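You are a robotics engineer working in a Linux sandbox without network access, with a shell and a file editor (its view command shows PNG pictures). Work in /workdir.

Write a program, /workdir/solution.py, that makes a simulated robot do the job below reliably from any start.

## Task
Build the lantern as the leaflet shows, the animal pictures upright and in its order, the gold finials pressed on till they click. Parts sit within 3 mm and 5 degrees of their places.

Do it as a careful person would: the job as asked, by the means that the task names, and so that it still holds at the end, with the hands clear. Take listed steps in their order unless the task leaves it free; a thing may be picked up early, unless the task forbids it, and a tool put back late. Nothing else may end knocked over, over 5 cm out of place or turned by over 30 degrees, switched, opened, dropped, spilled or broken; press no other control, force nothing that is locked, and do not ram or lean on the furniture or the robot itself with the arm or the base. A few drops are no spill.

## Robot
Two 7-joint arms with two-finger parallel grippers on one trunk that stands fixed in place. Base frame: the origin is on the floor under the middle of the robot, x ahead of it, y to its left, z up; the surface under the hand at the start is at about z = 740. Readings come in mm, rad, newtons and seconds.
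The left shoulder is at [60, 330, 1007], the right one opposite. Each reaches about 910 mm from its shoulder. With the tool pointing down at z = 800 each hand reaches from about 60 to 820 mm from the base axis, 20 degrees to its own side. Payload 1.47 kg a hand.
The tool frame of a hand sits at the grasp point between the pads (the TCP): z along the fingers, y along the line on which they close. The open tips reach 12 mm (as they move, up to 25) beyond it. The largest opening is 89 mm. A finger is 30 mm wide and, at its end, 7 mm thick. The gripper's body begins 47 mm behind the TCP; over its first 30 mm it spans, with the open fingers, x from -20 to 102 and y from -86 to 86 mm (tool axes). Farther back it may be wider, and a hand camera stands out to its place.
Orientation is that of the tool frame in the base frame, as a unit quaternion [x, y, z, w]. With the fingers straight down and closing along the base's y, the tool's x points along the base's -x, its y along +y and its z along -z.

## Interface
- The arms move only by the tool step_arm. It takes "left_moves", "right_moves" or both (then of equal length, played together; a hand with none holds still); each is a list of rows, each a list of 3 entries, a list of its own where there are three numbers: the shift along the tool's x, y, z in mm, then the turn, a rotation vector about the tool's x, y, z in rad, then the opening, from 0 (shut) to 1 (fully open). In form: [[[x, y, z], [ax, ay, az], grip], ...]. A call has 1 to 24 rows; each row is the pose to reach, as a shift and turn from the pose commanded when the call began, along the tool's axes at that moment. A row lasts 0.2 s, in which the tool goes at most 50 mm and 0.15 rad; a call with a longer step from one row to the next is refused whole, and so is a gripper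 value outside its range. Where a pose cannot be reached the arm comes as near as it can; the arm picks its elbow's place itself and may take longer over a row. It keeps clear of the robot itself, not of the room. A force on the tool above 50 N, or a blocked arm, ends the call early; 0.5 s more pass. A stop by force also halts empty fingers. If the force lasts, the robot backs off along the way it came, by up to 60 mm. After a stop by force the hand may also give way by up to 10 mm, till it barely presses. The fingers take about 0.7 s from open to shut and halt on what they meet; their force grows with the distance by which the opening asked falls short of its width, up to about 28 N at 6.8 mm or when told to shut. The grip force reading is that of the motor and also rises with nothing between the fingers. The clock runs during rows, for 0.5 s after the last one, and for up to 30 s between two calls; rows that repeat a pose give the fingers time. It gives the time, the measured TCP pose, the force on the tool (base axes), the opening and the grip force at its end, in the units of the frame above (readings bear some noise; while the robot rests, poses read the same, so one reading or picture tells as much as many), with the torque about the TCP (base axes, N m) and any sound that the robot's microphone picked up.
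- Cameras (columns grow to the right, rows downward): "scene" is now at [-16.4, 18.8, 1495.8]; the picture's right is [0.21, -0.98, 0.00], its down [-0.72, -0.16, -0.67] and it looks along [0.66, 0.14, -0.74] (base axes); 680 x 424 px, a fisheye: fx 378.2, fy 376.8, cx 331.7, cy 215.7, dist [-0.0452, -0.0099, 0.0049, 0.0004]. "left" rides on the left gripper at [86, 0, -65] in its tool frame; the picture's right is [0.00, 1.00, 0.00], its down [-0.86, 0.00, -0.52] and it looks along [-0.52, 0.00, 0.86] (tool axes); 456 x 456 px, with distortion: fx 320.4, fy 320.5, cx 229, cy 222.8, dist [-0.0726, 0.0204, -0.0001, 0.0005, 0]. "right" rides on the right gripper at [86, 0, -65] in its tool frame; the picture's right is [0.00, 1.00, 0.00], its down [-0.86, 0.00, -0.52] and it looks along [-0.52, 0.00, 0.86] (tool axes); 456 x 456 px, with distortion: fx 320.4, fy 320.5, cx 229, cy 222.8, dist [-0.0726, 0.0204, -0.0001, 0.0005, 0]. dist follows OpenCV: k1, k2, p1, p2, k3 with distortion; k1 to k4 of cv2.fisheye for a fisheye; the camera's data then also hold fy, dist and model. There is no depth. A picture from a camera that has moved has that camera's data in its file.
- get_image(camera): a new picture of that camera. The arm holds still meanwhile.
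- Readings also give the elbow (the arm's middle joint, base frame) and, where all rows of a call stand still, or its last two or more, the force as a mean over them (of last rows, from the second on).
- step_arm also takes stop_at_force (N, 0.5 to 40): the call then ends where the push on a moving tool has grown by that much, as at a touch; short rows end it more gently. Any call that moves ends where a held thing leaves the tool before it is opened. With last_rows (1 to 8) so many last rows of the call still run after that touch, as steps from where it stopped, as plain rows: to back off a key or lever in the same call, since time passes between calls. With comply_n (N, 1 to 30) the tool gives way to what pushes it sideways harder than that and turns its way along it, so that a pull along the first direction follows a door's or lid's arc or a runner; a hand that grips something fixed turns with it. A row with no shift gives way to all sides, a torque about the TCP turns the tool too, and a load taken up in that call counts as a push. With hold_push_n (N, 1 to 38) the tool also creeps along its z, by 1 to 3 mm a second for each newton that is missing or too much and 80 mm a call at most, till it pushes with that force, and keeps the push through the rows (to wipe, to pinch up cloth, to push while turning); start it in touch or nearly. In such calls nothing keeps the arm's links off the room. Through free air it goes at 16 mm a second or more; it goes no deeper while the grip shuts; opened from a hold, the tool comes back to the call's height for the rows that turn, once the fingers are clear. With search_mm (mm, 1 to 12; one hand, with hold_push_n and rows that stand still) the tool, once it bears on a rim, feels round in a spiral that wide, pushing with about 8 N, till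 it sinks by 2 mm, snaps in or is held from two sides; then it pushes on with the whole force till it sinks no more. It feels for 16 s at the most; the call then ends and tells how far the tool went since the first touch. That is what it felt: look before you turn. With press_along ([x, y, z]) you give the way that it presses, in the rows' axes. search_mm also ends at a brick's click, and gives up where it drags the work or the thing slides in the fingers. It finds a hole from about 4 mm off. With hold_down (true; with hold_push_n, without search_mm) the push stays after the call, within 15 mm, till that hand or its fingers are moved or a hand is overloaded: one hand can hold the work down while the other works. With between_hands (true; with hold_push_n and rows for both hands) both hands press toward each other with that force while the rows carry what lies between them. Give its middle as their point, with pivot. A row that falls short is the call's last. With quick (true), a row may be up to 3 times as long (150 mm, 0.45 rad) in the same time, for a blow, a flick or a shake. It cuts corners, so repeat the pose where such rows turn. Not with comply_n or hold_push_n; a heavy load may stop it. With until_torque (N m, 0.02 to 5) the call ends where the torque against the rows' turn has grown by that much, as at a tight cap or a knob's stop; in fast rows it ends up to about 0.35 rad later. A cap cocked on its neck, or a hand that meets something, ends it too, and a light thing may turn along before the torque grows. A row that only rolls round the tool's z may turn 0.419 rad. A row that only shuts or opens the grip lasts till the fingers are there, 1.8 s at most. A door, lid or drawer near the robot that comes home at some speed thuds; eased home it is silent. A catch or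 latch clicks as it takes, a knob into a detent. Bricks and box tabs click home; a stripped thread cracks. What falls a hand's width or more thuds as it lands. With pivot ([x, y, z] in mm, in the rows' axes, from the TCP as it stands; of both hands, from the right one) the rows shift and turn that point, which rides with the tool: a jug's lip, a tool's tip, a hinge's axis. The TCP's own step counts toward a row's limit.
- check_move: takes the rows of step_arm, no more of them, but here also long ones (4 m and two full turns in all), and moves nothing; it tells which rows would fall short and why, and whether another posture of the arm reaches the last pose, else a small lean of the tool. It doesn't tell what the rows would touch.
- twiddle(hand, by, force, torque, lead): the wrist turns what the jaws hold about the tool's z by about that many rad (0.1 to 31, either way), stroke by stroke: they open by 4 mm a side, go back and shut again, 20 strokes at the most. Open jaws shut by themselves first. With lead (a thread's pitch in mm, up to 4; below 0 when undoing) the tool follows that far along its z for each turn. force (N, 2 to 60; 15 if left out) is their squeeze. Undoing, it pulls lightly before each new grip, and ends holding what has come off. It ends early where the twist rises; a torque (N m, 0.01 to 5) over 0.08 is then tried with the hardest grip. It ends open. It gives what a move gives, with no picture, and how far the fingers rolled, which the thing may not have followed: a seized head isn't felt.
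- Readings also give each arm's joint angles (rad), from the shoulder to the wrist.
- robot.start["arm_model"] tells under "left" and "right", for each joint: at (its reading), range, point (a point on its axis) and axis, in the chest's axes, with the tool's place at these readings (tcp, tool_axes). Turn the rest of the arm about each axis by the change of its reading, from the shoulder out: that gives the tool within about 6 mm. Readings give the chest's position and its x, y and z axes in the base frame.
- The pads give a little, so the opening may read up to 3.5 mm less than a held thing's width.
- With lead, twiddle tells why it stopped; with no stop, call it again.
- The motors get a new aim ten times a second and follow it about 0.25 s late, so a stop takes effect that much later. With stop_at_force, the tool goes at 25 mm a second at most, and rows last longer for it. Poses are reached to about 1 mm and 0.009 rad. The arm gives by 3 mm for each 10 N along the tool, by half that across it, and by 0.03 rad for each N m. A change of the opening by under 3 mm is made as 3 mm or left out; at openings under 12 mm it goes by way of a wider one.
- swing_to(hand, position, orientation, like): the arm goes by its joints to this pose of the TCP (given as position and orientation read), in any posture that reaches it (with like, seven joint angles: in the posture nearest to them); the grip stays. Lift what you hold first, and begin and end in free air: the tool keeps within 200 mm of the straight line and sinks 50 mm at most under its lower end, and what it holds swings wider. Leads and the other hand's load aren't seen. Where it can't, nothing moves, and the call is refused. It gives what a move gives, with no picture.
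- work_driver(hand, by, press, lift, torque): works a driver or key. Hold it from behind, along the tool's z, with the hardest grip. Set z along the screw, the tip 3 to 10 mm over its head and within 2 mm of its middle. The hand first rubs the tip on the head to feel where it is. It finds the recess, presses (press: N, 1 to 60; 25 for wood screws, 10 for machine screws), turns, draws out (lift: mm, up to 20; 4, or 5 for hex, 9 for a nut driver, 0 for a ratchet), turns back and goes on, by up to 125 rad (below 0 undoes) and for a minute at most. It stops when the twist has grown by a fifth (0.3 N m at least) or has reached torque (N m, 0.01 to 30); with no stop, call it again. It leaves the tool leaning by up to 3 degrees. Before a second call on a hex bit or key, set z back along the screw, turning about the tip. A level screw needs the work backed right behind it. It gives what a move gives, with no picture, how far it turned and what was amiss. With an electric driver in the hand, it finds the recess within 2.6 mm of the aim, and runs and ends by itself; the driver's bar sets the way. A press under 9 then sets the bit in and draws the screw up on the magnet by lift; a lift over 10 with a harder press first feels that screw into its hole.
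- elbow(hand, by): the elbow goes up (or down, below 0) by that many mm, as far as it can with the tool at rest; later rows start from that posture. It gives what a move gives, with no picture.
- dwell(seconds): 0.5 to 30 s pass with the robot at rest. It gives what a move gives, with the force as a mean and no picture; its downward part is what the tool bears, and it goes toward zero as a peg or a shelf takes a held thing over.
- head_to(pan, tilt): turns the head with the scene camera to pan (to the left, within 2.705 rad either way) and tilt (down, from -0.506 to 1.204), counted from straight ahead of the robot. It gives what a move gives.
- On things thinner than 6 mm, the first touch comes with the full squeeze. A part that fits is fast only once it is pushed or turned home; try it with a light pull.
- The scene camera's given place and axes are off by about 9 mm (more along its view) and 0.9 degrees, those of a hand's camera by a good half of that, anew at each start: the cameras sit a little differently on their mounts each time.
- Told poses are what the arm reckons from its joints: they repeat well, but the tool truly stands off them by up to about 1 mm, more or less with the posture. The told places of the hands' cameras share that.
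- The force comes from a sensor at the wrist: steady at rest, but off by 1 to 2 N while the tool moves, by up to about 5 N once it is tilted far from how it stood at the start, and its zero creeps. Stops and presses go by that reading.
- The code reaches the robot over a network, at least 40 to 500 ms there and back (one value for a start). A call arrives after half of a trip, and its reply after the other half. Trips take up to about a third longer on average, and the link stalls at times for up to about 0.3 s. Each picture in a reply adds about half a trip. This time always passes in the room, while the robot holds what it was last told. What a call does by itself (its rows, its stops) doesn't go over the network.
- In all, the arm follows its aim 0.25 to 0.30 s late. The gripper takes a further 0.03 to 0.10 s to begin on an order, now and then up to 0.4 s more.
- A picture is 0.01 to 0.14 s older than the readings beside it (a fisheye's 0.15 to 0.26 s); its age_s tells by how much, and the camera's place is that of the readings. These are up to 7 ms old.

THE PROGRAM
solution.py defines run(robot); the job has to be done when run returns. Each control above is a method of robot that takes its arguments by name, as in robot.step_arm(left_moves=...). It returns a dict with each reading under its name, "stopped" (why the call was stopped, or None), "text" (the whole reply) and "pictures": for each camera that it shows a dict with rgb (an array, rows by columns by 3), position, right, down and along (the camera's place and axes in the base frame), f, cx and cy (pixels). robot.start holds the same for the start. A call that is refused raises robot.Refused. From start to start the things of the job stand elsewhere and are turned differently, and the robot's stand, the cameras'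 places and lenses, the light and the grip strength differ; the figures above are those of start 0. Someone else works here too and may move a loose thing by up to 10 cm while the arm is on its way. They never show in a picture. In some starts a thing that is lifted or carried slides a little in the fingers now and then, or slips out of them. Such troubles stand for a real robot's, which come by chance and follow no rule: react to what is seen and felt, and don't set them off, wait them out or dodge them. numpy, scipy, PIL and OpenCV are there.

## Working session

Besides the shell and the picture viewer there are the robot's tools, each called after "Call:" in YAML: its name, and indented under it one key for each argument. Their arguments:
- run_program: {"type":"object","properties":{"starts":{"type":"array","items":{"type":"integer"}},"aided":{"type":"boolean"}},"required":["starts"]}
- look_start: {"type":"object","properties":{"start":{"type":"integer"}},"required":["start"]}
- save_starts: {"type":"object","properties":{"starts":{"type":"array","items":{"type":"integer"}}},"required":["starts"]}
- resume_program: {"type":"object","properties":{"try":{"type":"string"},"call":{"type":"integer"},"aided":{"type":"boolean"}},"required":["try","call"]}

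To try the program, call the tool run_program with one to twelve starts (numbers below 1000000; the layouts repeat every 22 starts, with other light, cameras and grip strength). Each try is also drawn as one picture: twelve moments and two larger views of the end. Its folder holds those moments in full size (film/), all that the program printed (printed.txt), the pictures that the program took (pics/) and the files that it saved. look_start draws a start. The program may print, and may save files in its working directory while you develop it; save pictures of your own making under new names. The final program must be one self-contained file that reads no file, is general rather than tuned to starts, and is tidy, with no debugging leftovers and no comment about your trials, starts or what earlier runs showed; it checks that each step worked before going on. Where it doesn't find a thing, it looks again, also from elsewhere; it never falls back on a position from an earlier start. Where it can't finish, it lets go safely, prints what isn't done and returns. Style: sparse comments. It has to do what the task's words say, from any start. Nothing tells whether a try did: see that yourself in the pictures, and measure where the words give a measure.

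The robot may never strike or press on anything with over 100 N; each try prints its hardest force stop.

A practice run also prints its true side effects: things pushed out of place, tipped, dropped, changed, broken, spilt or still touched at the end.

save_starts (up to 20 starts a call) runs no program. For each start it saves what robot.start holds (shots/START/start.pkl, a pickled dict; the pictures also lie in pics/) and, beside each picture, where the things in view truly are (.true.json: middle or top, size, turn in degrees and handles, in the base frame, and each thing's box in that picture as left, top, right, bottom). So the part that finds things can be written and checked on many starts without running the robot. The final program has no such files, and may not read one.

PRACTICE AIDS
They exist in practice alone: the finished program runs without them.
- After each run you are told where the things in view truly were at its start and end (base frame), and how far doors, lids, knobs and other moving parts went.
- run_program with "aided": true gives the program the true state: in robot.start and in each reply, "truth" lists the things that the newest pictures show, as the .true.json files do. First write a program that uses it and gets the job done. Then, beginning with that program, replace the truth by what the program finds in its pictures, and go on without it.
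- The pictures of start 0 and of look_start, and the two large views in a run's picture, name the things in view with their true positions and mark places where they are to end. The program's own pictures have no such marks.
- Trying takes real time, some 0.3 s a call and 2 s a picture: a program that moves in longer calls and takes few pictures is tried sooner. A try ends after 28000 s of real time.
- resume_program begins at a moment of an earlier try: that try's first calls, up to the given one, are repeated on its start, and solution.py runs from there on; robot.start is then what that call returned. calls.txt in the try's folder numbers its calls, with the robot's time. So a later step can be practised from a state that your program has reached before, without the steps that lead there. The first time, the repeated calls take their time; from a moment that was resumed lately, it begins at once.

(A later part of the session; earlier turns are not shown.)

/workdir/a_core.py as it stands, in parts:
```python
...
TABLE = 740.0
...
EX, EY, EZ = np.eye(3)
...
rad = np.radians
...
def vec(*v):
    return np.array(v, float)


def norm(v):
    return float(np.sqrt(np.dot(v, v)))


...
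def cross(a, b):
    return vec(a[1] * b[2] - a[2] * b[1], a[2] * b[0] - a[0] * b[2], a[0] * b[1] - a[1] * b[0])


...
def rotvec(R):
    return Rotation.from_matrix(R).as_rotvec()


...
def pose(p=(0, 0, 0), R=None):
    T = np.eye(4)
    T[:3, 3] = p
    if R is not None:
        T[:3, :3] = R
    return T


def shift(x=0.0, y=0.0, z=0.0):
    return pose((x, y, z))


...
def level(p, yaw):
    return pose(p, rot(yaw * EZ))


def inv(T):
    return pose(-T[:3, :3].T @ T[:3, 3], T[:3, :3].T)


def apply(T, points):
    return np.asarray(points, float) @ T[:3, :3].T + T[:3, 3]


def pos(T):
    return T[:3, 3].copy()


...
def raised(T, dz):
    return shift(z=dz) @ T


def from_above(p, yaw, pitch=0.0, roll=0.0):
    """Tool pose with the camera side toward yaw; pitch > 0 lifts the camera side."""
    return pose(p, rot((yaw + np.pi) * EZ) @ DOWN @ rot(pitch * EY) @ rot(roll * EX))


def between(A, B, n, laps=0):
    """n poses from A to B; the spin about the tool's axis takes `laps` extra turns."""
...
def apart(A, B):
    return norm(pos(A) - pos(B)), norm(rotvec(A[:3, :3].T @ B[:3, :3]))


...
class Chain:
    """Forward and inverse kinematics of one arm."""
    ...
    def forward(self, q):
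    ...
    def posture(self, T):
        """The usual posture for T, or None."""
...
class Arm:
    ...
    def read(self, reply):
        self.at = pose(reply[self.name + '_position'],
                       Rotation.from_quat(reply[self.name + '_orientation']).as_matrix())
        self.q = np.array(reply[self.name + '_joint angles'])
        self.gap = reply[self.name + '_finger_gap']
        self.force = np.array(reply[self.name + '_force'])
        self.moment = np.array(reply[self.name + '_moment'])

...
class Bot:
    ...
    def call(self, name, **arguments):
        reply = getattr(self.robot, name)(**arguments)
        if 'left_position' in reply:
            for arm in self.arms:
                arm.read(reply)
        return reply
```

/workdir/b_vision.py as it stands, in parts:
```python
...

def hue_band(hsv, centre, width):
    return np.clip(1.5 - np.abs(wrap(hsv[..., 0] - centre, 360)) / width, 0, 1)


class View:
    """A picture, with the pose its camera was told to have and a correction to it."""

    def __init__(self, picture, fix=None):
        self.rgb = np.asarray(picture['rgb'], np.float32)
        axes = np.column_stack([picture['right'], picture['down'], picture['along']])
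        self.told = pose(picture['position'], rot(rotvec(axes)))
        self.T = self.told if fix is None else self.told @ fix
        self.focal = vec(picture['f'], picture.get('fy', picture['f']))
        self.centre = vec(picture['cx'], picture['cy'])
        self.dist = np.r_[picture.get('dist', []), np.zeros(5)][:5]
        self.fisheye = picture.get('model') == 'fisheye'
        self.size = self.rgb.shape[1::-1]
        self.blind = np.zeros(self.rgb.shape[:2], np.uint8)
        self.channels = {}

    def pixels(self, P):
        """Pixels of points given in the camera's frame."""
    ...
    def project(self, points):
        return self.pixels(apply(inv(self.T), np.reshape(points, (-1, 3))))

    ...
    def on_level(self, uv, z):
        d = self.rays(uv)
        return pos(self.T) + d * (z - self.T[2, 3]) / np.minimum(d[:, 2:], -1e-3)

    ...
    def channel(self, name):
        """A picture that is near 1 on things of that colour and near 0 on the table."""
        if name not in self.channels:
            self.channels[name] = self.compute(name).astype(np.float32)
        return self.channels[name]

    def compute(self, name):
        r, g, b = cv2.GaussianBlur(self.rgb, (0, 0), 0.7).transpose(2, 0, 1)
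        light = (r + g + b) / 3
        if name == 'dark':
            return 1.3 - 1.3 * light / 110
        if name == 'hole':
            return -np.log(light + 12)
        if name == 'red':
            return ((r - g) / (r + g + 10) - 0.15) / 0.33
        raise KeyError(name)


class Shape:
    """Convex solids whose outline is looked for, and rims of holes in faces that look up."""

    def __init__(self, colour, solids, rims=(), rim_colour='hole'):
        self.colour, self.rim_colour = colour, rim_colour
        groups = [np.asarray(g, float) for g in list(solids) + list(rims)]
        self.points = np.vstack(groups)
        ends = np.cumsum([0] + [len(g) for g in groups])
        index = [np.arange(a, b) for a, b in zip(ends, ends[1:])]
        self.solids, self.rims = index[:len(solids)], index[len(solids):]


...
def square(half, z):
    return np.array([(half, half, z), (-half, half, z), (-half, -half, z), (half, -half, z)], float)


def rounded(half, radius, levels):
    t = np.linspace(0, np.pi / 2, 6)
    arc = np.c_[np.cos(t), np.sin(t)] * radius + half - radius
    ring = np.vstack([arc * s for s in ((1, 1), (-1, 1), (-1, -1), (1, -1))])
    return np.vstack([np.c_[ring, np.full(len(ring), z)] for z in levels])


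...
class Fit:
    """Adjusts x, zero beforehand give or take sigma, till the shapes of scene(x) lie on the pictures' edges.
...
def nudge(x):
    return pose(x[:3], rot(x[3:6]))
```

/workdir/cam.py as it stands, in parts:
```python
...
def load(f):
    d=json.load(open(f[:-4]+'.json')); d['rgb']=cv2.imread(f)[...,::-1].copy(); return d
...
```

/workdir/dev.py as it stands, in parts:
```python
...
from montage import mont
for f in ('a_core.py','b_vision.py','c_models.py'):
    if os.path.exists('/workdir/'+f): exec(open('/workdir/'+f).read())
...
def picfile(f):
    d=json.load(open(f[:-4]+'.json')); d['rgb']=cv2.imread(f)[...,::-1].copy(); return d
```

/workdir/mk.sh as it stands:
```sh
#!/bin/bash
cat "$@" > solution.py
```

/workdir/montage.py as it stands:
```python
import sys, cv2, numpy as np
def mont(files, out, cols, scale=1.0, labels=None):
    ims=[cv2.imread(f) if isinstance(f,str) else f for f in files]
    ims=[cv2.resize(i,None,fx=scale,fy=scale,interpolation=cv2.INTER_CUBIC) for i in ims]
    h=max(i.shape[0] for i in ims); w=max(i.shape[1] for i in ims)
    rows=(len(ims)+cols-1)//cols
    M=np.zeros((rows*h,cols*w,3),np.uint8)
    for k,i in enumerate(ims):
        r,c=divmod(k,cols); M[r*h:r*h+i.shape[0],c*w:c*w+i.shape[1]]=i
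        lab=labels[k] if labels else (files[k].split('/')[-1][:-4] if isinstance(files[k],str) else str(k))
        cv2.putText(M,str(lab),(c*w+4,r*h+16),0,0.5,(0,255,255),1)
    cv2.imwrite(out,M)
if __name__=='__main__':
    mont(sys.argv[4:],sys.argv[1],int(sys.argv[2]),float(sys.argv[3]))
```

View /workdir/pics/m1.png

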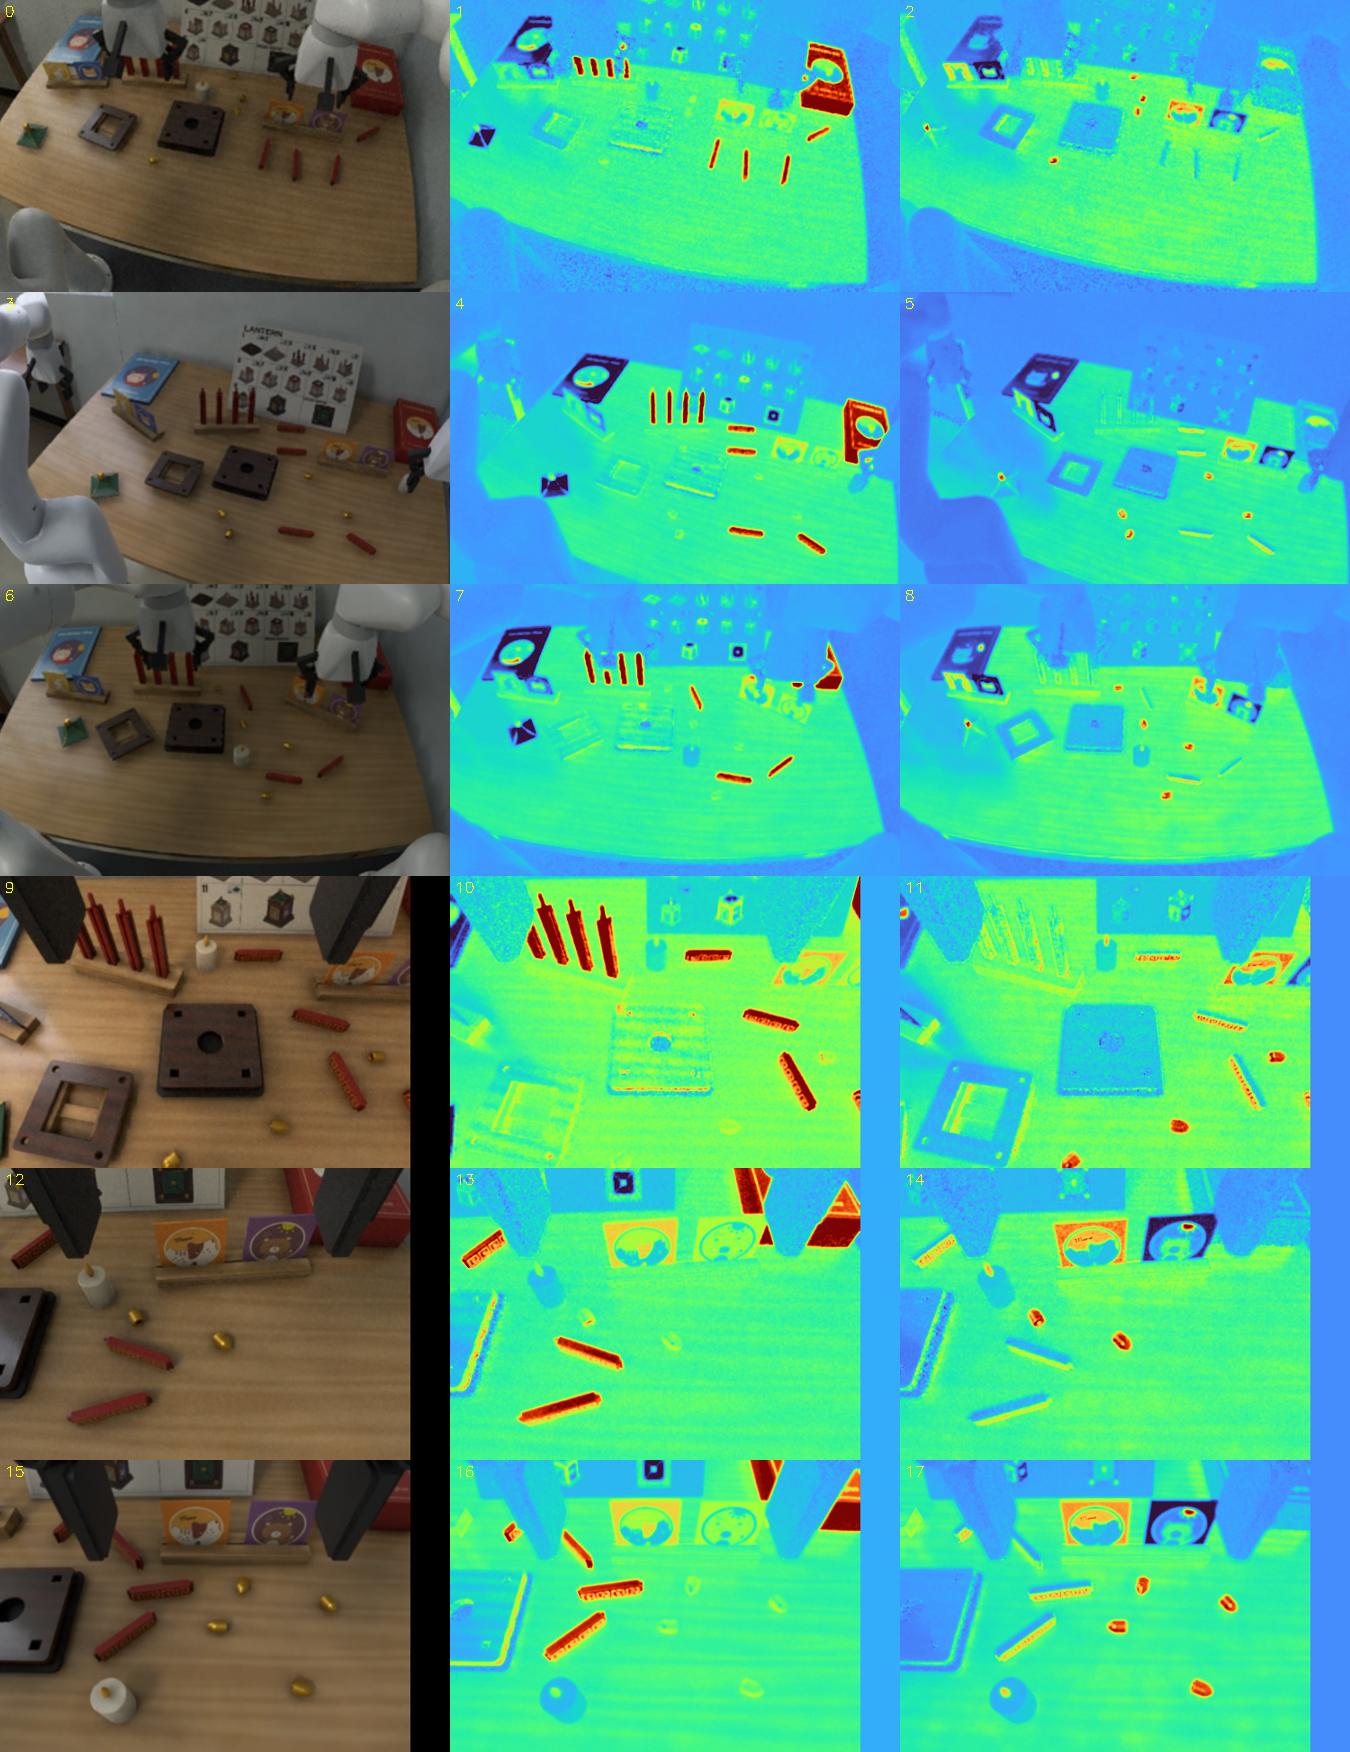

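```bash
cd /workdir; python3 - <<'E'
s=open('b_vision.py').read()
a=s.index("def hue_band"); b=s.index("class View")
s=s[:a]+s[b:]
a=s.index("    def compute(self, name):"); b=s.index("class Shape")
s=s[:a]+'''    def tones(self):
        """Red over green, green over blue and lightness, as logarithms."""
        r, g, b = np.log(cv2.GaussianBlur(self.rgb, (0, 0), 0.7) + 6).transpose(2, 0, 1)
        return np.stack([r - g, g - b, (r + g + b) / 3], -1)

    def wood_tone(self):
        tones = self.tones()[::3, ::3].reshape(-1, 3)
        wooden = (np.abs(tones[:, 0] - 0.33) < 0.22) & (np.abs(tones[:, 1] - 0.55) < 0.28) & (tones[:, 2] > 3.6)
        return np.median(tones[wooden], 0) if wooden.mean() > 0.05 else vec(0.33, 0.55, 4.5)

    def compute(self, name):
        if self.wood is None:
            self.wood = self.wood_tone()
        if name == 'tones':
            return self.tones() - self.wood
        rg, gb, light = self.channel('tones').transpose(2, 0, 1)
        if name == 'dark':
            return (1 - np.exp(light)) / 0.55
        if name == 'hole':
            return -light
        if name == 'stain':
            return np.minimum(-gb / 0.35, 1) - np.maximum(light + 0.15, 0) / 0.3 - np.maximum(-rg - 0.3, 0) / 0.2
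        if name == 'red':
            return rg / 0.65
        if name == 'gold':
            return (gb - 2 * np.maximum(rg - 0.3, 0)) / 0.6
        if name == 'rabbit':
            return (gb - 1.5 * rg) / 0.6
        if name == 'cat':
            return (gb + 1.5 * np.minimum(rg, 0.9 - 2 * rg)) / 0.9
        if name == 'dog':
            return (-gb - 0.35 - np.maximum(rg + 0.3, 0) * 2) / 0.6
        if name == 'bear':
            return (-gb - 0.35 + np.minimum(rg + 0.15, 0) * 2) / 0.55
        if name == 'green':
            return (-rg - 0.1 + np.minimum(gb + 0.5, 0) * 2) / 0.5
        if name == 'pale':
            return (-rg - gb) / 0.55 + np.minimum(light + 0.3, 0) / 0.3 + np.minimum(gb + 0.55, 0) / 0.1
        raise KeyError(name)


'''+s[b:]
s=s.replace("def __init__(self, picture, fix=None):","def __init__(self, picture, fix=None, wood=None):").replace("        self.channels = {}\n","        self.wood = wood\n        self.channels = {}\n")
s+='''

def search(view, shape, z, yaws, region, hidden=None, colour=None, least=0.3):
    """Poses of an upright shape at height z that match the picture, best first, with their scores."""
    seen = 1.0 - (view.blind if hidden is None else view.blind | hidden).astype(np.float32)
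    image = np.clip(view.channel(colour or shape.colour), 0, 1) * seen
    anchor = shape.points.mean(0)[2]
    found = []
    v, u = np.nonzero(cv2.blur(image, (3, 3)) > 0.5)
    if not len(u):
        return found
    places = view.on_level(np.c_[u, v], z + anchor)
    cell = max(40.0, 0.8 * np.ptp(shape.points, axis=0)[:2].max())
    keys, counts = np.unique(np.floor(places[region(places), :2] / cell), axis=0, return_counts=True)
    for key in keys[counts >= 4]:
        seed = np.r_[(key + 0.5) * cell, z]
        corners = view.project(seed + anchor * EZ + square(0.75 * cell, 0))
        middle = view.project(seed + anchor * EZ)[0]
        span = np.minimum(np.ceil(np.abs(corners - middle).max(0)), 150).astype(int)
        for yaw in yaws:
            M = inv(view.T) @ level(seed, yaw)
            P = apply(M, shape.points)
            uv = view.pixels(P)
            if P[:, 2].min() < 20 or np.ptp(uv, axis=0).max() > 500:
                continue
            score, offset = correlate(image, seen, [uv[s] for s in shape.solids], [uv[r] for r in shape.rims], span)
            place = view.on_level(middle + offset, z + anchor)
            if score > least and region(place)[0]:
                found.append((score, level(place[0] - anchor * EZ, yaw)))
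    best = []
    for score, T in sorted(found, key=lambda f: -f[0]):
        if all(norm(pos(T) - pos(other)) > 0.6 * cell for _, other in best):
            best.append((score, T))
    return best


def correlate(image, seen, solids, holes, span):
    """The shift of an outline, up to span pixels, with most of the image inside and least around it."""
    corners = np.vstack(solids)
    ring = int(np.clip(np.ptp(corners, axis=0).min() / 4, 3, 8))
    low = np.floor(corners.min(0)).astype(int) - ring - 1
    size = np.ceil(corners.max(0)).astype(int) + ring + 2 - low
    inner = np.zeros(size[::-1], np.uint8)
    for value, group in ((1, solids), (0, holes)):
        for uv in group:
            cv2.fillConvexPoly(inner, cv2.convexHull(np.rint((uv - low) * 8).astype(np.int32)), value, shift=3)
    outer = cv2.dilate(inner, np.ones((2 * ring + 1,) * 2, np.uint8)) - inner
    move = np.array([[1, 0, span[0] - low[0]], [0, 1, span[1] - low[1]]], float)
    window = [cv2.warpAffine(i, move, tuple(int(n) for n in size + 2 * span)) for i in (image, seen)]
    means = []
    for mask in (inner, outer):
        mask = mask.astype(np.float32) / max(int(mask.sum()), 1)
        total, share = (cv2.matchTemplate(w, mask, cv2.TM_CCORR) for w in window)
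        means.append(total / np.maximum(share, 0.75 if mask is inner or not means else 0.1))
    _, score, _, at = cv2.minMaxLoc(means[0] - means[1])
    return score, np.array(at) - span
'''
s=s.replace("""    means = []
    for mask in (inner, outer):
""","""    means = []
    for mask, least in ((inner, 0.75), (outer, 0.1)):
""").replace("0.75 if mask is inner or not means else 0.1","least")
open('b_vision.py','w').write(s)
E
cat > c_models.py <<'E'


# ---------------------------------------------------------------- the parts

PITCH = 52.0
DECK = 28.5
CORNERS = ((1, 1), (1, -1), (-1, 1), (-1, -1))
BASE = Shape('dark', [rounded(73, 7, (10, DECK)), rounded(80, 10, (3.5, 10.5))],
             [square(6, DECK - 1) + (a * PITCH, b * PITCH, 0) for a, b in CORNERS])
E
cat > e1.py <<'E'
import pickle
def run(robot):
    np.set_printoptions(precision=2,suppress=True,linewidth=150)
    bot=Bot(robot); L,R=bot.arms
    log=[]; out=open('log.txt','w')
    def P(*a): print(*a,file=out,flush=True)
    def shot(A,tag,cam=None):
        a0=A.at
        bot.call('dwell',seconds=0.5)
        cam=cam or A.name
        r=bot.call('get_image',camera=cam)
        log.append(dict(tag=tag,hand=cam,pic=r['pictures'][cam],at=A.at,at0=a0,q=A.q,gap=A.gap,L=L.at,R=R.at,gaps=(L.gap,R.gap)))
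        return r['pictures'][cam]
    def look(A,t,d,yaw,pitch,tag,roll=0,off=0):
        T=from_above(t,rad(yaw),rad(pitch),rad(roll))
        T=T@shift(-86+0.5175*d,off,65-0.8557*d)
        q=A.chain.posture(T)
        if q is None or abs(q[6])>3.0: P('skip',tag,yaw,pitch,q); return
        try: A.move(T)
        except Trouble as e: P(e)
        P(tag,yaw,pitch,pos(T),q,A.q)
        shot(A,tag)
    for A,p,y in ((L,(230,520,1100),-90),(R,(260,-350,1080),90)):
        A.move(raised(A.aim,1080-A.aim[2,3]),from_above((380,p[1],1080),rad(y)))
        r=bot.call('elbow',hand=A.name,by=200); A.aim=A.at; P(r['text'][-200:],A.q)
        A.move(from_above(p,rad(y))); P(A.q)
    bot.call('head_to',pan=0.2,tilt=0.92)
    v=View(shot(L,'scene','scene'))
    s,B=search(v,BASE,TABLE,[0],lambda p:(abs(p[:,0]-540)<200)&(abs(p[:,1]-130)<250))[0]
    P(s,pos(B)); B=pos(B)+(0,0,28)
    log.append(dict(tag='B',B=B))
    L.move(from_above((450,250,1050),rad(-90)))
    for yaw,pitch,d in ((225,0,230),(270,0,200),(315,20,260),(0,0,230),(0,25,220),(45,0,200),(90,20,260),(135,0,230),(135,-15,210)):
        look(L,B,d,yaw,pitch,'base')
    L.move(from_above((380,450,1050),rad(120)))
    R.move(from_above((400,-200,1050),rad(150)))
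    for yaw,pitch,d in ((180,-30,280),(150,-25,330)):
        look(R,B,d,yaw,pitch,'base')
    R.move(from_above((400,-100,1050),rad(90)),from_above((400,-100,1050),rad(-90)))
    look(R,B,280,270,-30,'base')
    R.move(from_above((350,-300,1050),rad(-60)))
    L.move(from_above((600,B[1]+50,1050),rad(135)))
    look(L,(880,B[1]-70,880),300,200,-28,'leaflet')
    pickle.dump(log,open('log.pkl','wb'))
E
./mk.sh a_core.py b_vision.py c_models.py e1.py
python3 - <<'E'
from dev import *
import time
for s in range(22):
    v=View(picfile(f'shots/{s}/pics/000_scene.png')); t=time.time()
    r=search(v,BASE,TABLE,[0],lambda p:(abs(p[:,0]-540)<200)&(abs(p[:,1]-130)<250))
    print(s,v.wood,[(round(a,2),pos(T)[:2].round()) for a,T in r[:2]],round(time.time()-t,2))
E
```

```text
0 [0.21 0.39 4.32] [(0.59, array([536., 211.]))] 0.14
1 [0.22 0.35 4.47] [(0.59, array([535.,  94.])), (0.38, array([483., 300.]))] 0.11
2 [0.2  0.4  4.19] [(0.6, array([552., 206.]))] 0.14
3 [0.22 0.4  4.28] [(0.6, array([522., 108.])), (0.47, array([465., 292.]))] 0.11
4 [0.21 0.36 4.41] [(0.62, array([532., 199.]))] 0.11
5 [0.2  0.39 4.35] [(0.54, array([527.,  43.])), (0.47, array([530., 232.]))] 0.14
6 [0.2  0.36 4.36] [(0.62, array([544., 137.])), (0.47, array([448., 329.]))] 0.12
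7 [0.21 0.37 4.44] [(0.58, array([513., 142.])), (0.33, array([439., 340.]))] 0.11
8 [0.22 0.38 4.44] [(0.6, array([530., 152.])), (0.42, array([528., 346.]))] 0.15
9 [0.23 0.4  4.28] [(0.6, array([589., 139.])), (0.41, array([512., 339.]))] 0.13
10 [0.21 0.38 4.44] [(0.58, array([543., 202.]))] 0.16
11 [0.24 0.4  4.5 ] [(0.63, array([598., 163.])), (0.35, array([489., 348.]))] 0.12
12 [0.21 0.38 4.22] [(0.59, array([539., 127.])), (0.36, array([433., 307.]))] 0.14
13 [0.2  0.37 4.23] [(0.61, array([545., 193.]))] 0.12
14 [0.19 0.32 4.33] [(0.59, array([582., 161.])), (0.47, array([502., 342.]))] 0.12
15 [0.23 0.37 4.31] [(0.57, array([578., 103.])), (0.43, array([467., 276.]))] 0.13
16 [0.22 0.37 4.27] [(0.61, array([539.,  92.])), (0.37, array([517., 294.]))] 0.12
17 [0.22 0.4  4.19] [(0.6, array([523.,  56.])), (0.43, array([399., 242.]))] 0.12
18 [0.19 0.39 4.16] [(0.57, array([537.,  88.])), (0.38, array([507., 285.]))] 0.14
19 [0.21 0.37 4.41] [(0.57, array([525.,  57.])), (0.45, array([428., 220.]))] 0.15
20 [0.2  0.37 4.48] [(0.64, array([538.,  82.])), (0.42, array([507., 285.]))] 0.12
21 [0.25 0.38 4.49] [(0.53, array([542., 154.])), (0.41, array([540., 345.]))] 0.15
```

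```bash
cd /workdir; sed -i 's/(np.abs(tones\[:, 0\] - 0.33) < 0.22) & (np.abs(tones\[:, 1\] - 0.55) < 0.28)/(np.abs(tones[:, 0] - 0.28) < 0.17) \& (np.abs(tones[:, 1] - 0.46) < 0.24)/; s/vec(0.33, 0.55, 4.5)/vec(0.24, 0.42, 4.5)/' b_vision.py; ./mk.sh a_core.py b_vision.py c_models.py e1.py
```

```text
(no output)
```

Call:
run_program:
  starts: [0,3,9,14]

```text
start 0: the program ran to its end; ended at 88 s after 53 calls; force stops 0; side effects: none; picture: runs/009_start0/film.png
truly, at the start (base frame, mm): electric candle middle [666.0, 199.0, 778.0], turned 113.0 degrees; grooved post middle [693.0, 441.0, 828.0], turned -85.0 degrees; grooved post middle [698.0, 391.0, 828.0], turned -85.0 degrees; grooved post middle [702.0, 341.0, 828.0], turned -85.0 degrees; grooved post middle [707.0, 292.0, 828.0], turned -85.0 degrees; rabbit pane middle [625.0, 685.0, 794.0], turned -79.0 degrees; fret rail middle [475.0, -93.0, 751.0], turned 3.0 degrees; dog pane middle [648.0, 567.0, 794.0], turned -79.0 degrees; fret rail middle [477.0, -202.0, 751.0], turned 171.0 degrees; cat pane middle [605.0, -45.0, 794.0], turned -93.0 degrees; fret rail middle [617.0, -308.0, 751.0], turned 125.0 degrees; bear pane middle [599.0, -165.0, 794.0], turned -93.0 degrees; fret rail middle [493.0, -8.0, 751.0], turned 175.0 degrees; top frame middle [483.0, 436.0, 761.0], turned -99.0 degrees; lantern roof middle [396.0, 673.0, 770.0], turned 4.0 degrees; gold finial middle [413.0, 271.0, 749.0], turned -57.0 degrees
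truly, at the end (base frame, mm): electric candle middle [666.0, 199.0, 778.0], turned 113.0 degrees; grooved post middle [693.0, 441.0, 828.0], turned -85.0 degrees; grooved post middle [698.0, 391.0, 828.0], turned -85.0 degrees; grooved post middle [702.0, 341.0, 828.0], turned -85.0 degrees; grooved post middle [707.0, 292.0, 828.0], turned -85.0 degrees; fret rail middle [475.0, -93.0, 751.0], turned 3.0 degrees; fret rail middle [477.0, -202.0, 751.0], turned 171.0 degrees; cat pane middle [605.0, -45.0, 794.0], turned -93.0 degrees; fret rail middle [617.0, -308.0, 751.0], turned 125.0 degrees; bear pane middle [599.0, -165.0, 794.0], turned -93.0 degrees; fret rail middle [493.0, -8.0, 751.0], turned 175.0 degrees; top frame middle [483.0, 436.0, 761.0], turned -99.0 degrees; gold finial middle [765.0, 121.0, 749.0], turned 119.0 degrees; leaflet middle [896.0, 108.0, 873.0], turned -89.0 degrees; lantern plinth middle [540.0, 200.0, 754.0], turned -90.0 degrees; pane stand middle [604.0, -105.0, 750.0], turned -93.0 degrees

start 3: the program ran to its end; ended at 73 s after 52 calls; force stops 0; side effects: none; picture: runs/009_start3/film.png
truly, at the start (base frame, mm): electric candle middle [311.0, -202.0, 778.0], turned -8.0 degrees; grooved post middle [698.0, 324.0, 828.0], turned -90.0 degrees; grooved post middle [697.0, 274.0, 828.0], turned -90.0 degrees; grooved post middle [697.0, 224.0, 828.0], turned -90.0 degrees; grooved post middle [697.0, 174.0, 828.0], turned -90.0 degrees; rabbit pane middle [651.0, 586.0, 794.0], turned -103.0 degrees; fret rail middle [374.0, -22.0, 751.0], turned 80.0 degrees; dog pane middle [624.0, 469.0, 794.0], turned -103.0 degrees; fret rail middle [418.0, -210.0, 751.0], turned -98.0 degrees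; cat pane middle [724.0, -166.0, 794.0], turned -86.0 degrees; fret rail middle [473.0, -47.0, 751.0], turned 38.0 degrees; bear pane middle [731.0, -286.0, 794.0], turned -86.0 degrees; fret rail middle [588.0, -76.0, 751.0], turned -84.0 degrees; top frame middle [477.0, 298.0, 761.0], turned -75.0 degrees; lantern roof middle [457.0, 465.0, 770.0], turned 166.0 degrees; gold finial middle [661.0, 109.0, 749.0], turned -121.0 degrees
truly, at the end (base frame, mm): electric candle middle [311.0, -202.0, 778.0], turned -8.0 degrees; grooved post middle [698.0, 324.0, 828.0], turned -90.0 degrees; grooved post middle [697.0, 274.0, 828.0], turned -90.0 degrees; grooved post middle [697.0, 224.0, 828.0], turned -90.0 degrees; grooved post middle [697.0, 174.0, 828.0], turned -90.0 degrees; rabbit pane middle [651.0, 586.0, 794.0], turned -103.0 degrees; fret rail middle [374.0, -22.0, 751.0], turned 80.0 degrees; dog pane middle [624.0, 469.0, 794.0], turned -103.0 degrees; fret rail middle [418.0, -210.0, 751.0], turned -98.0 degrees; cat pane middle [724.0, -166.0, 794.0], turned -86.0 degrees; fret rail middle [473.0, -47.0, 751.0], turned 38.0 degrees; bear pane middle [731.0, -286.0, 794.0], turned -86.0 degrees; fret rail middle [588.0, -76.0, 751.0], turned -84.0 degrees; top frame middle [477.0, 298.0, 761.0], turned -75.0 degrees; lantern roof middle [457.0, 465.0, 770.0], turned 166.0 degrees; gold finial middle [661.0, 109.0, 749.0], turned -121.0 degrees

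start 9: the program crashed; ended at 13 s after 5 calls; force stops 0; side effects: none; picture: runs/009_start9/film.png
truly, at the start (base frame, mm): electric candle middle [430.0, -212.0, 778.0], turned -99.0 degrees; grooved post middle [751.0, 362.0, 828.0], turned -97.0 degrees; grooved post middle [745.0, 313.0, 828.0], turned -97.0 degrees; grooved post middle [740.0, 263.0, 828.0], turned -97.0 degrees; grooved post middle [734.0, 214.0, 828.0], turned -97.0 degrees; rabbit pane middle [660.0, 641.0, 794.0], turned -93.0 degrees; fret rail middle [571.0, -122.0, 751.0], turned -71.0 degrees; dog pane middle [654.0, 521.0, 794.0], turned -93.0 degrees; fret rail middle [641.0, -155.0, 751.0], turned -89.0 degrees; cat pane middle [731.0, -89.0, 794.0], turned -75.0 degrees; fret rail middle [739.0, 107.0, 751.0], turned -46.0 degrees; bear pane middle [762.0, -205.0, 794.0], turned -75.0 degrees; fret rail middle [524.0, -182.0, 751.0], turned 92.0 degrees; top frame middle [501.0, 365.0, 761.0], turned -75.0 degrees; lantern roof middle [408.0, 530.0, 770.0], turned 66.0 degrees; gold finial middle [633.0, -342.0, 749.0], turned -173.0 degrees
truly, at the end (base frame, mm): electric candle middle [430.0, -212.0, 778.0], turned -99.0 degrees; grooved post middle [751.0, 362.0, 828.0], turned -97.0 degrees; grooved post middle [745.0, 313.0, 828.0], turned -97.0 degrees; grooved post middle [740.0, 263.0, 828.0], turned -97.0 degrees; grooved post middle [734.0, 214.0, 828.0], turned -97.0 degrees; rabbit pane middle [660.0, 641.0, 794.0], turned -93.0 degrees; fret rail middle [571.0, -122.0, 751.0], turned -71.0 degrees; dog pane middle [654.0, 521.0, 794.0], turned -93.0 degrees; fret rail middle [641.0, -155.0, 751.0], turned -89.0 degrees;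 cat pane middle [731.0, -89.0, 794.0], turned -75.0 degrees; fret rail middle [739.0, 107.0, 751.0], turned -46.0 degrees; bear pane middle [762.0, -205.0, 794.0], turned -75.0 degrees; fret rail middle [524.0, -182.0, 751.0], turned 92.0 degrees; top frame middle [501.0, 365.0, 761.0], turned -75.0 degrees; lantern roof middle [408.0, 530.0, 770.0], turned 66.0 degrees; gold finial middle [633.0, -342.0, 749.0], turned -173.0 degrees
Traceback (most recent call last):
  File "solution.py", line 596, in run
    A.move(raised(A.aim,1080-A.aim[2,3]),from_above((380,p[1],1080),rad(y)))
    ~~~~~~^^^^^^^^^^^^^^^^^^^^^^^^^^^^^^^^^^^^^^^^^^^^^^^^^^^^^^^^^^^^^^^^^^
  File "solution.py", line 242, in move
    raise Trouble('%s arm did not get there: %s' % (
<run_path>.Trouble: right arm did not get there: stopped in row 8 (right hand): the arm was blocked (forearm on something outside); the commanded pose is now the measured one

start 14: the program crashed; ended at 81 s after 52 calls; force stops 0; side effects: none; picture: runs/009_start14/film.png
truly, at the start (base frame, mm): electric candle middle [664.0, -337.0, 778.0], turned -30.0 degrees; grooved post middle [727.0, 334.0, 828.0], turned -69.0 degrees; grooved post middle [745.0, 287.0, 828.0], turned -69.0 degrees; grooved post middle [763.0, 240.0, 828.0], turned -69.0 degrees; grooved post middle [780.0, 193.0, 828.0], turned -69.0 degrees; rabbit pane middle [693.0, 614.0, 794.0], turned -111.0 degrees; fret rail middle [709.0, 40.0, 751.0], turned -79.0 degrees; dog pane middle [651.0, 502.0, 794.0], turned -111.0 degrees; fret rail middle [437.0, -207.0, 751.0], turned -116.0 degrees; cat pane middle [713.0, -100.0, 794.0], turned -90.0 degrees; fret rail middle [807.0, 58.0, 751.0], turned 101.0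 degrees; bear pane middle [713.0, -220.0, 794.0], turned -90.0 degrees; fret rail middle [433.0, -28.0, 751.0], turned 95.0 degrees; top frame middle [509.0, 337.0, 761.0], turned -90.0 degrees; lantern roof middle [398.0, 512.0, 770.0], turned -58.0 degrees; gold finial middle [522.0, -157.0, 749.0], turned -82.0 degrees
truly, at the end (base frame, mm): electric candle middle [664.0, -337.0, 778.0], turned -30.0 degrees; grooved post middle [727.0, 334.0, 828.0], turned -69.0 degrees; grooved post middle [745.0, 287.0, 828.0], turned -69.0 degrees; grooved post middle [763.0, 240.0, 828.0], turned -69.0 degrees; grooved post middle [780.0, 193.0, 828.0], turned -69.0 degrees; rabbit pane middle [693.0, 614.0, 794.0], turned -111.0 degrees; fret rail middle [709.0, 40.0, 751.0], turned -79.0 degrees; dog pane middle [651.0, 502.0, 794.0], turned -111.0 degrees; fret rail middle [437.0, -207.0, 751.0], turned -116.0 degrees; cat pane middle [713.0, -100.0, 794.0], turned -90.0 degrees; fret rail middle [807.0, 58.0, 751.0], turned 101.0 degrees; bear pane middle [713.0, -220.0, 794.0], turned -90.0 degrees; fret rail middle [433.0, -28.0, 751.0], turned 95.0 degrees; top frame middle [509.0, 337.0, 761.0], turned -90.0 degrees; lantern roof middle [398.0, 512.0, 770.0], turned -58.0 degrees; gold finial middle [522.0, -157.0, 749.0], turned -82.0 degrees
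Traceback (most recent call last):
  File "solution.py", line 613, in run
    R.move(from_above((350,-300,1050),rad(-60)))
    ~~~~~~^^^^^^^^^^^^^^^^^^^^^^^^^^^^^^^^^^^^^^
  File "solution.py", line 242, in move
    raise Trouble('%s arm did not get there: %s' % (
<run_path>.Trouble: right arm did not get there: 4 mm short
```

```bash
cd /workdir; ls runs; cut -c1-200 runs/*_start9/log.txt | tail -32
```

```text
003_start14
004_start0
005_start0
006_start0
007_start0
008_start0
009_start0
009_start14
009_start3
009_start9
78, 2.108, -0.309, 1.304, -2.449]
right_elbow: [90.0, -415.0, 1291.2]
chest position: [0.1, -0.2, 1007.0]
chest axes: [[1.0, 0.0, 0.0], [0.0, 1.0, 0.0], [0.0, 0.0, 1.0]]
head pan, tilt: [0.007, 1.004] [-0.33 -0.36 -0.17  2.07 -0.06  1.43 -2.05]
[-0.43 -0.78 -0.25  2.28 -0.17  1.63 -2.18]
```

```bash
cd /workdir
python3 - <<'E'
from dev import *
log=[l for l in pickle.load(open('runs/009_start3/log.pkl','rb')) if l['tag']=='base' and l['hand']=='left']
log+=[l for l in pickle.load(open('runs/008_start0/log.pkl','rb')) if l['tag']=='base' and l['hand']=='left']
d=pickle.load(open('shots/3/start.pkl','rb')); c=Chain(d['arm_model']['left'],np.array(d['chest position']))
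def track(q,poses):
    q=q.copy()
    for T in poses:
        for i in range(3):
            now,P,A=c.forward(q); e=np.r_[(pos(T)-pos(now))/300,rotvec(T[:3,:3]@now[:3,:3].T)]
            J=np.vstack([np.cross(A,pos(now)-P).T/300,A.T]); q+=np.linalg.pinv(J)@e
    return q
for a,b in zip(log,log[1:]):
    q=track(a['q'],between(a['at'],b['at'],20)); print(b['q'],q-b['q'])
E
```

```text
[ 0.26  0.29  0.24  1.96 -0.08  0.89 -1.04] [ 0. -0. -0.  0.  0. -0. -0.]
[ 0.22 -0.02  0.2   2.28  0.23  0.57 -0.55] [ 0. -0. -0.  0. -0. -0.  0.]
[ 0.31  0.32  0.12  1.83 -0.05  0.99  0.45] [ 0.  0. -0.  0.  0. -0. -0.]
[ 0.4  -0.01  0.09  2.42 -0.53  0.4   0.96] [-0.   -0.    0.01  0.   -0.   -0.    0.  ]
[ 0.36  0.28  0.07  1.96 -0.02  0.9   1.22] [ 0.   -0.   -0.01  0.   -0.   -0.    0.  ]
[ 0.62  0.34 -0.04  1.69 -0.28  1.31  2.26] [-0. -0.  0.  0. -0.  0.  0.]
[ 0.54  0.13 -0.12  2.09  0.02  0.93  2.77] [ 0.  0. -0. -0.  0.  0. -0.]
[ 0.51  0.   -0.12  2.41  0.21  0.5   2.57] [ 0.   -0.   -0.01  0.   -0.   -0.    0.  ]
[ 1.06  0.11 -0.77  2.15  0.09  0.92 -2.39] [-0.57 -0.03  0.58  0.   -0.07 -0.    6.34]
[ 1.15 -0.02 -0.72  2.43 -0.56  0.6  -1.75] [ 0.01  0.   -0.01 -0.   -0.    0.    0.  ]
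[ 1.08  0.22 -0.81  2.05  0.2   0.95 -1.58] [-0.05 -0.01  0.05  0.   -0.02 -0.    0.01]
[ 1.23  0.41 -0.81  1.97 -0.05  0.99 -1.26] [ 0.02  0.01 -0.02  0.    0.01 -0.   -0.01]
[ 1.09  0.36 -0.89  1.93  0.34  1.01 -0.82] [ 0.    0.   -0.01 -0.    0.    0.   -0.  ]
[ 1.14 -0.13 -0.96  2.32  0.2   0.64 -0.84] [-0. -0.  0.  0. -0. -0. -0.]
[ 1.11  0.42 -0.99  1.91  0.41  1.03 -0.04] [-0.01 -0.01  0.02  0.   -0.01 -0.    0.01]
[ 1.42 -0.25 -1.12  2.36 -0.56  0.62  0.69] [-0.04  0.02  0.03  0.    0.03 -0.01 -0.02]
[ 1.22  0.43 -1.14  1.97  0.45  1.04  0.75] [ 0.01  0.   -0.01  0.    0.    0.   -0.01]
[ 1.85  0.45 -1.57  2.17  0.17  0.83  1.09] [-0. -0.  0. -0. -0.  0.  0.]
[ 1.45  0.47 -1.38  2.08  0.53  1.04  1.54] [ 0.  0. -0.  0.  0.  0. -0.]
[ 1.17  0.3  -1.22  2.21  0.81  0.94  1.19] [ 0.01  0.01 -0.01  0.    0.01  0.01 -0.01]
[ 1.59  0.55 -1.52  2.13  0.63  1.08  2.11] [ 0.   -0.01  0.    0.   -0.01 -0.    0.  ]
[ 1.9   0.33 -1.78  2.48  0.96  0.67  1.75] [-0.    0.01  0.    0.    0.01  0.   -0.01]
```

```bash
cd /workdir; cat > t_cal.py <<'E'
from dev import *
MOUNT=pose((86,0,-65),Rotation.from_euler('zyx',[90,-31.15,0],degrees=True).as_matrix())
def base_shape(p):
    return Shape('dark',[rounded(p[0],p[1],(10,p[2])),rounded(p[3],p[4],(p[8],p[5]))],
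        [square(p[7],p[2]-1)+(a*52,b*52,0) for a in(-1,1) for b in (-1,1)])
p0=vec(73,7,28,80,10,10,52,6,3)
for run in ('009_start0','009_start3'):
  full=pickle.load(open(f'runs/{run}/log.pkl','rb'))
  B0=[l for l in full if l['tag']=='B'][0]['B']
  log=[l for l in full if l['tag']=='base' and l['hand']=='left']
  for l in [l for l in full if l['tag']=='base']:
    v=View(l['pic']); D=v.told@inv(l['at']@MOUNT); 
    if run[-1]=='3': print(l['hand'],'cam-tool',pos(v.told)-pos(l['at']@MOUNT),np.degrees(rotvec(D[:3,:3])),'settle',pos(l['at'])-pos(l['at0']),np.degrees(apart(l['at'],l['at0'])[1]).round(2))
  for mode,lens in (('told',0),('told',1),('tool',0)):
    V=[View(l['pic']) for l in log]
    for v,l in zip(V,log):
        if mode=='tool': v.told=l['at']@MOUNT
        v.blind[280:,:110]=1; v.blind[280:,330:]=1
    f0=V[0].focal.copy(); c0=V[0].centre.copy()
    def scene(x):
        B=level(vec(B0[0],B0[1],740)+x[6:9],x[9]); S=base_shape(p0+x[10:19])
        for v in V: v.focal=f0*(1+x[19]); v.centre=c0+x[20:22]
        return [(v,inv(v.told@nudge(x))@B,S,v.blind) for v in V]
    f=Fit(scene,[5,5,5,.01,.01,.01,15,15,1e-4,.05]+[3,3,1e-4]+[3]*6+[.02*lens+1e-7,5*lens+1e-4,5*lens+1e-4],(25,20,15,10,7,5,3,2,2,2))
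    print(run,mode,f.x[:3],np.degrees(f.x[3:6]),B0[:2]+f.x[6:8],np.degrees(f.x[9]).round(2),p0+f.x[10:19],f.x[19]*100,f.x[20:],round(f.score,2),np.median(abs(f.residual)).round(3))
    o=[]
    for t in scene(f.x):
        g=Fit(lambda x:[(t[0],t[1]@nudge(x),t[2],t[3])],[3,3,3,1e-6,1e-6,.02],(3,2,2)); o.append(np.r_[g.x[:3],np.degrees(g.x[5])])
    print('   rms',np.std(o,0))
E
python3 t_cal.py
```

```text
009_start0 told [-2.48  0.94 10.19] [ 0.21 -0.88  0.26] [539.7  199.79] -0.32 [73.13  7.47 28.   79.8  10.19 10.62 52.    5.97  3.71] 1.627412528338109e-10 [0. 0.] 0.84 0.25
   rms [0.12 0.17 0.12 0.04]
009_start0 told [-2.39  0.98 10.3 ] [ 0.17 -0.77  0.23] [539.68 199.8 ] -0.28 [73.09  7.36 28.   79.78 10.3  10.94 52.    5.97  3.81] -0.03579102810417711 [0.84 0.34] 0.85 0.273
   rms [0.12 0.18 0.13 0.04]
009_start0 tool [-2.96  1.74 10.09] [ 0.47 -0.8   0.08] [540.18 200.01] -0.06 [72.79  7.1  28.   79.75 10.67 11.37 52.    5.94  3.35] -7.068631402304114e-10 [-0.  0.] 0.85 0.307
   rms [0.13 0.24 0.08 0.11]
left cam-tool [-0.23 -0.84  0.18] [-0.1  -0.02 -0.  ] settle [ 0.4  0.6 -0.8] 0.3
left cam-tool [-0.05 -0.75  0.05] [-0.02 -0.08 -0.05] settle [ 0.   0.1 -0.1] 0.0
left cam-tool [ 0.4  -1.01  0.21] [-0.06 -0.06 -0.05] settle [-0.3  0.2  1.2] 0.0
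left cam-tool [ 0.33 -0.36  0.23] [ 0.01 -0.08  0.01] settle [-0.3  0.1 -0.5] 0.0
left cam-tool [ 0.65 -0.6   0.4 ] [-0.1  -0.07 -0.03] settle [ 0.5  0.1 -0.2] 0.3
left cam-tool [ 0.58 -0.46 -0.12] [-0.05 -0.02 -0.07] settle [-0.2  0.1  0.7] 0.28
left cam-tool [-0.07 -0.06  0.53] [-0.03 -0.09  0.04] settle [ 0.  -0.5 -0.1] 0.24
left cam-tool [-0.17 -0.55  0.38] [-0.04 -0.19 -0.  ] settle [ 0.3 -0.1  0.1] 0.24
left cam-tool [-0.02 -0.38  0.  ] [-0.06 -0.09 -0.08] settle [0.2 0.3 0.2] 0.19
right cam-tool [ 1.06 -0.42  0.33] [-0.06 -0.05 -0.08] settle [-0.4  0.1  0.1] 0.36
right cam-tool [ 0.91 -1.17  0.63] [ 0.07 -0.01 -0.03] settle [-0.1 -0.3 -0.4] 0.2
right cam-tool [ 0.7  -0.95  0.42] [ 0.   -0.14 -0.  ] settle [0.1 0.1 0.4] 0.18
009_start3 told [0.97 1.46 5.51] [ 0.26 -0.07  0.02] [540.18  98.89] -0.25 [73.15  7.58 28.   79.71 10.23 10.99 52.    5.77  2.94] -5.861907815977749e-10 [-0.  0.] 0.85 0.269
   rms [0.14 0.17 0.26 0.08]
009_start3 told [0.91 1.44 6.33] [ 0.31 -0.11  0.04] [540.18  98.87] -0.27 [73.35  7.84 28.   79.75 10.2  11.28 52.    5.79  2.95] -0.5049099798309789 [-0.36 -0.41] 0.85 0.277
   rms [0.15 0.18 0.31 0.07]
009_start3 tool [0.66 1.57 5.59] [ 0.33  0.01 -0.15] [539.74  99.79] -0.09 [73.12  7.99 28.   79.55 10.26 11.03 52.    5.75  2.56] -1.5099726386601693e-09 [-0.  0.] 0.85 0.364
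   rms [0.23 0.19 0.35 0.08]
```

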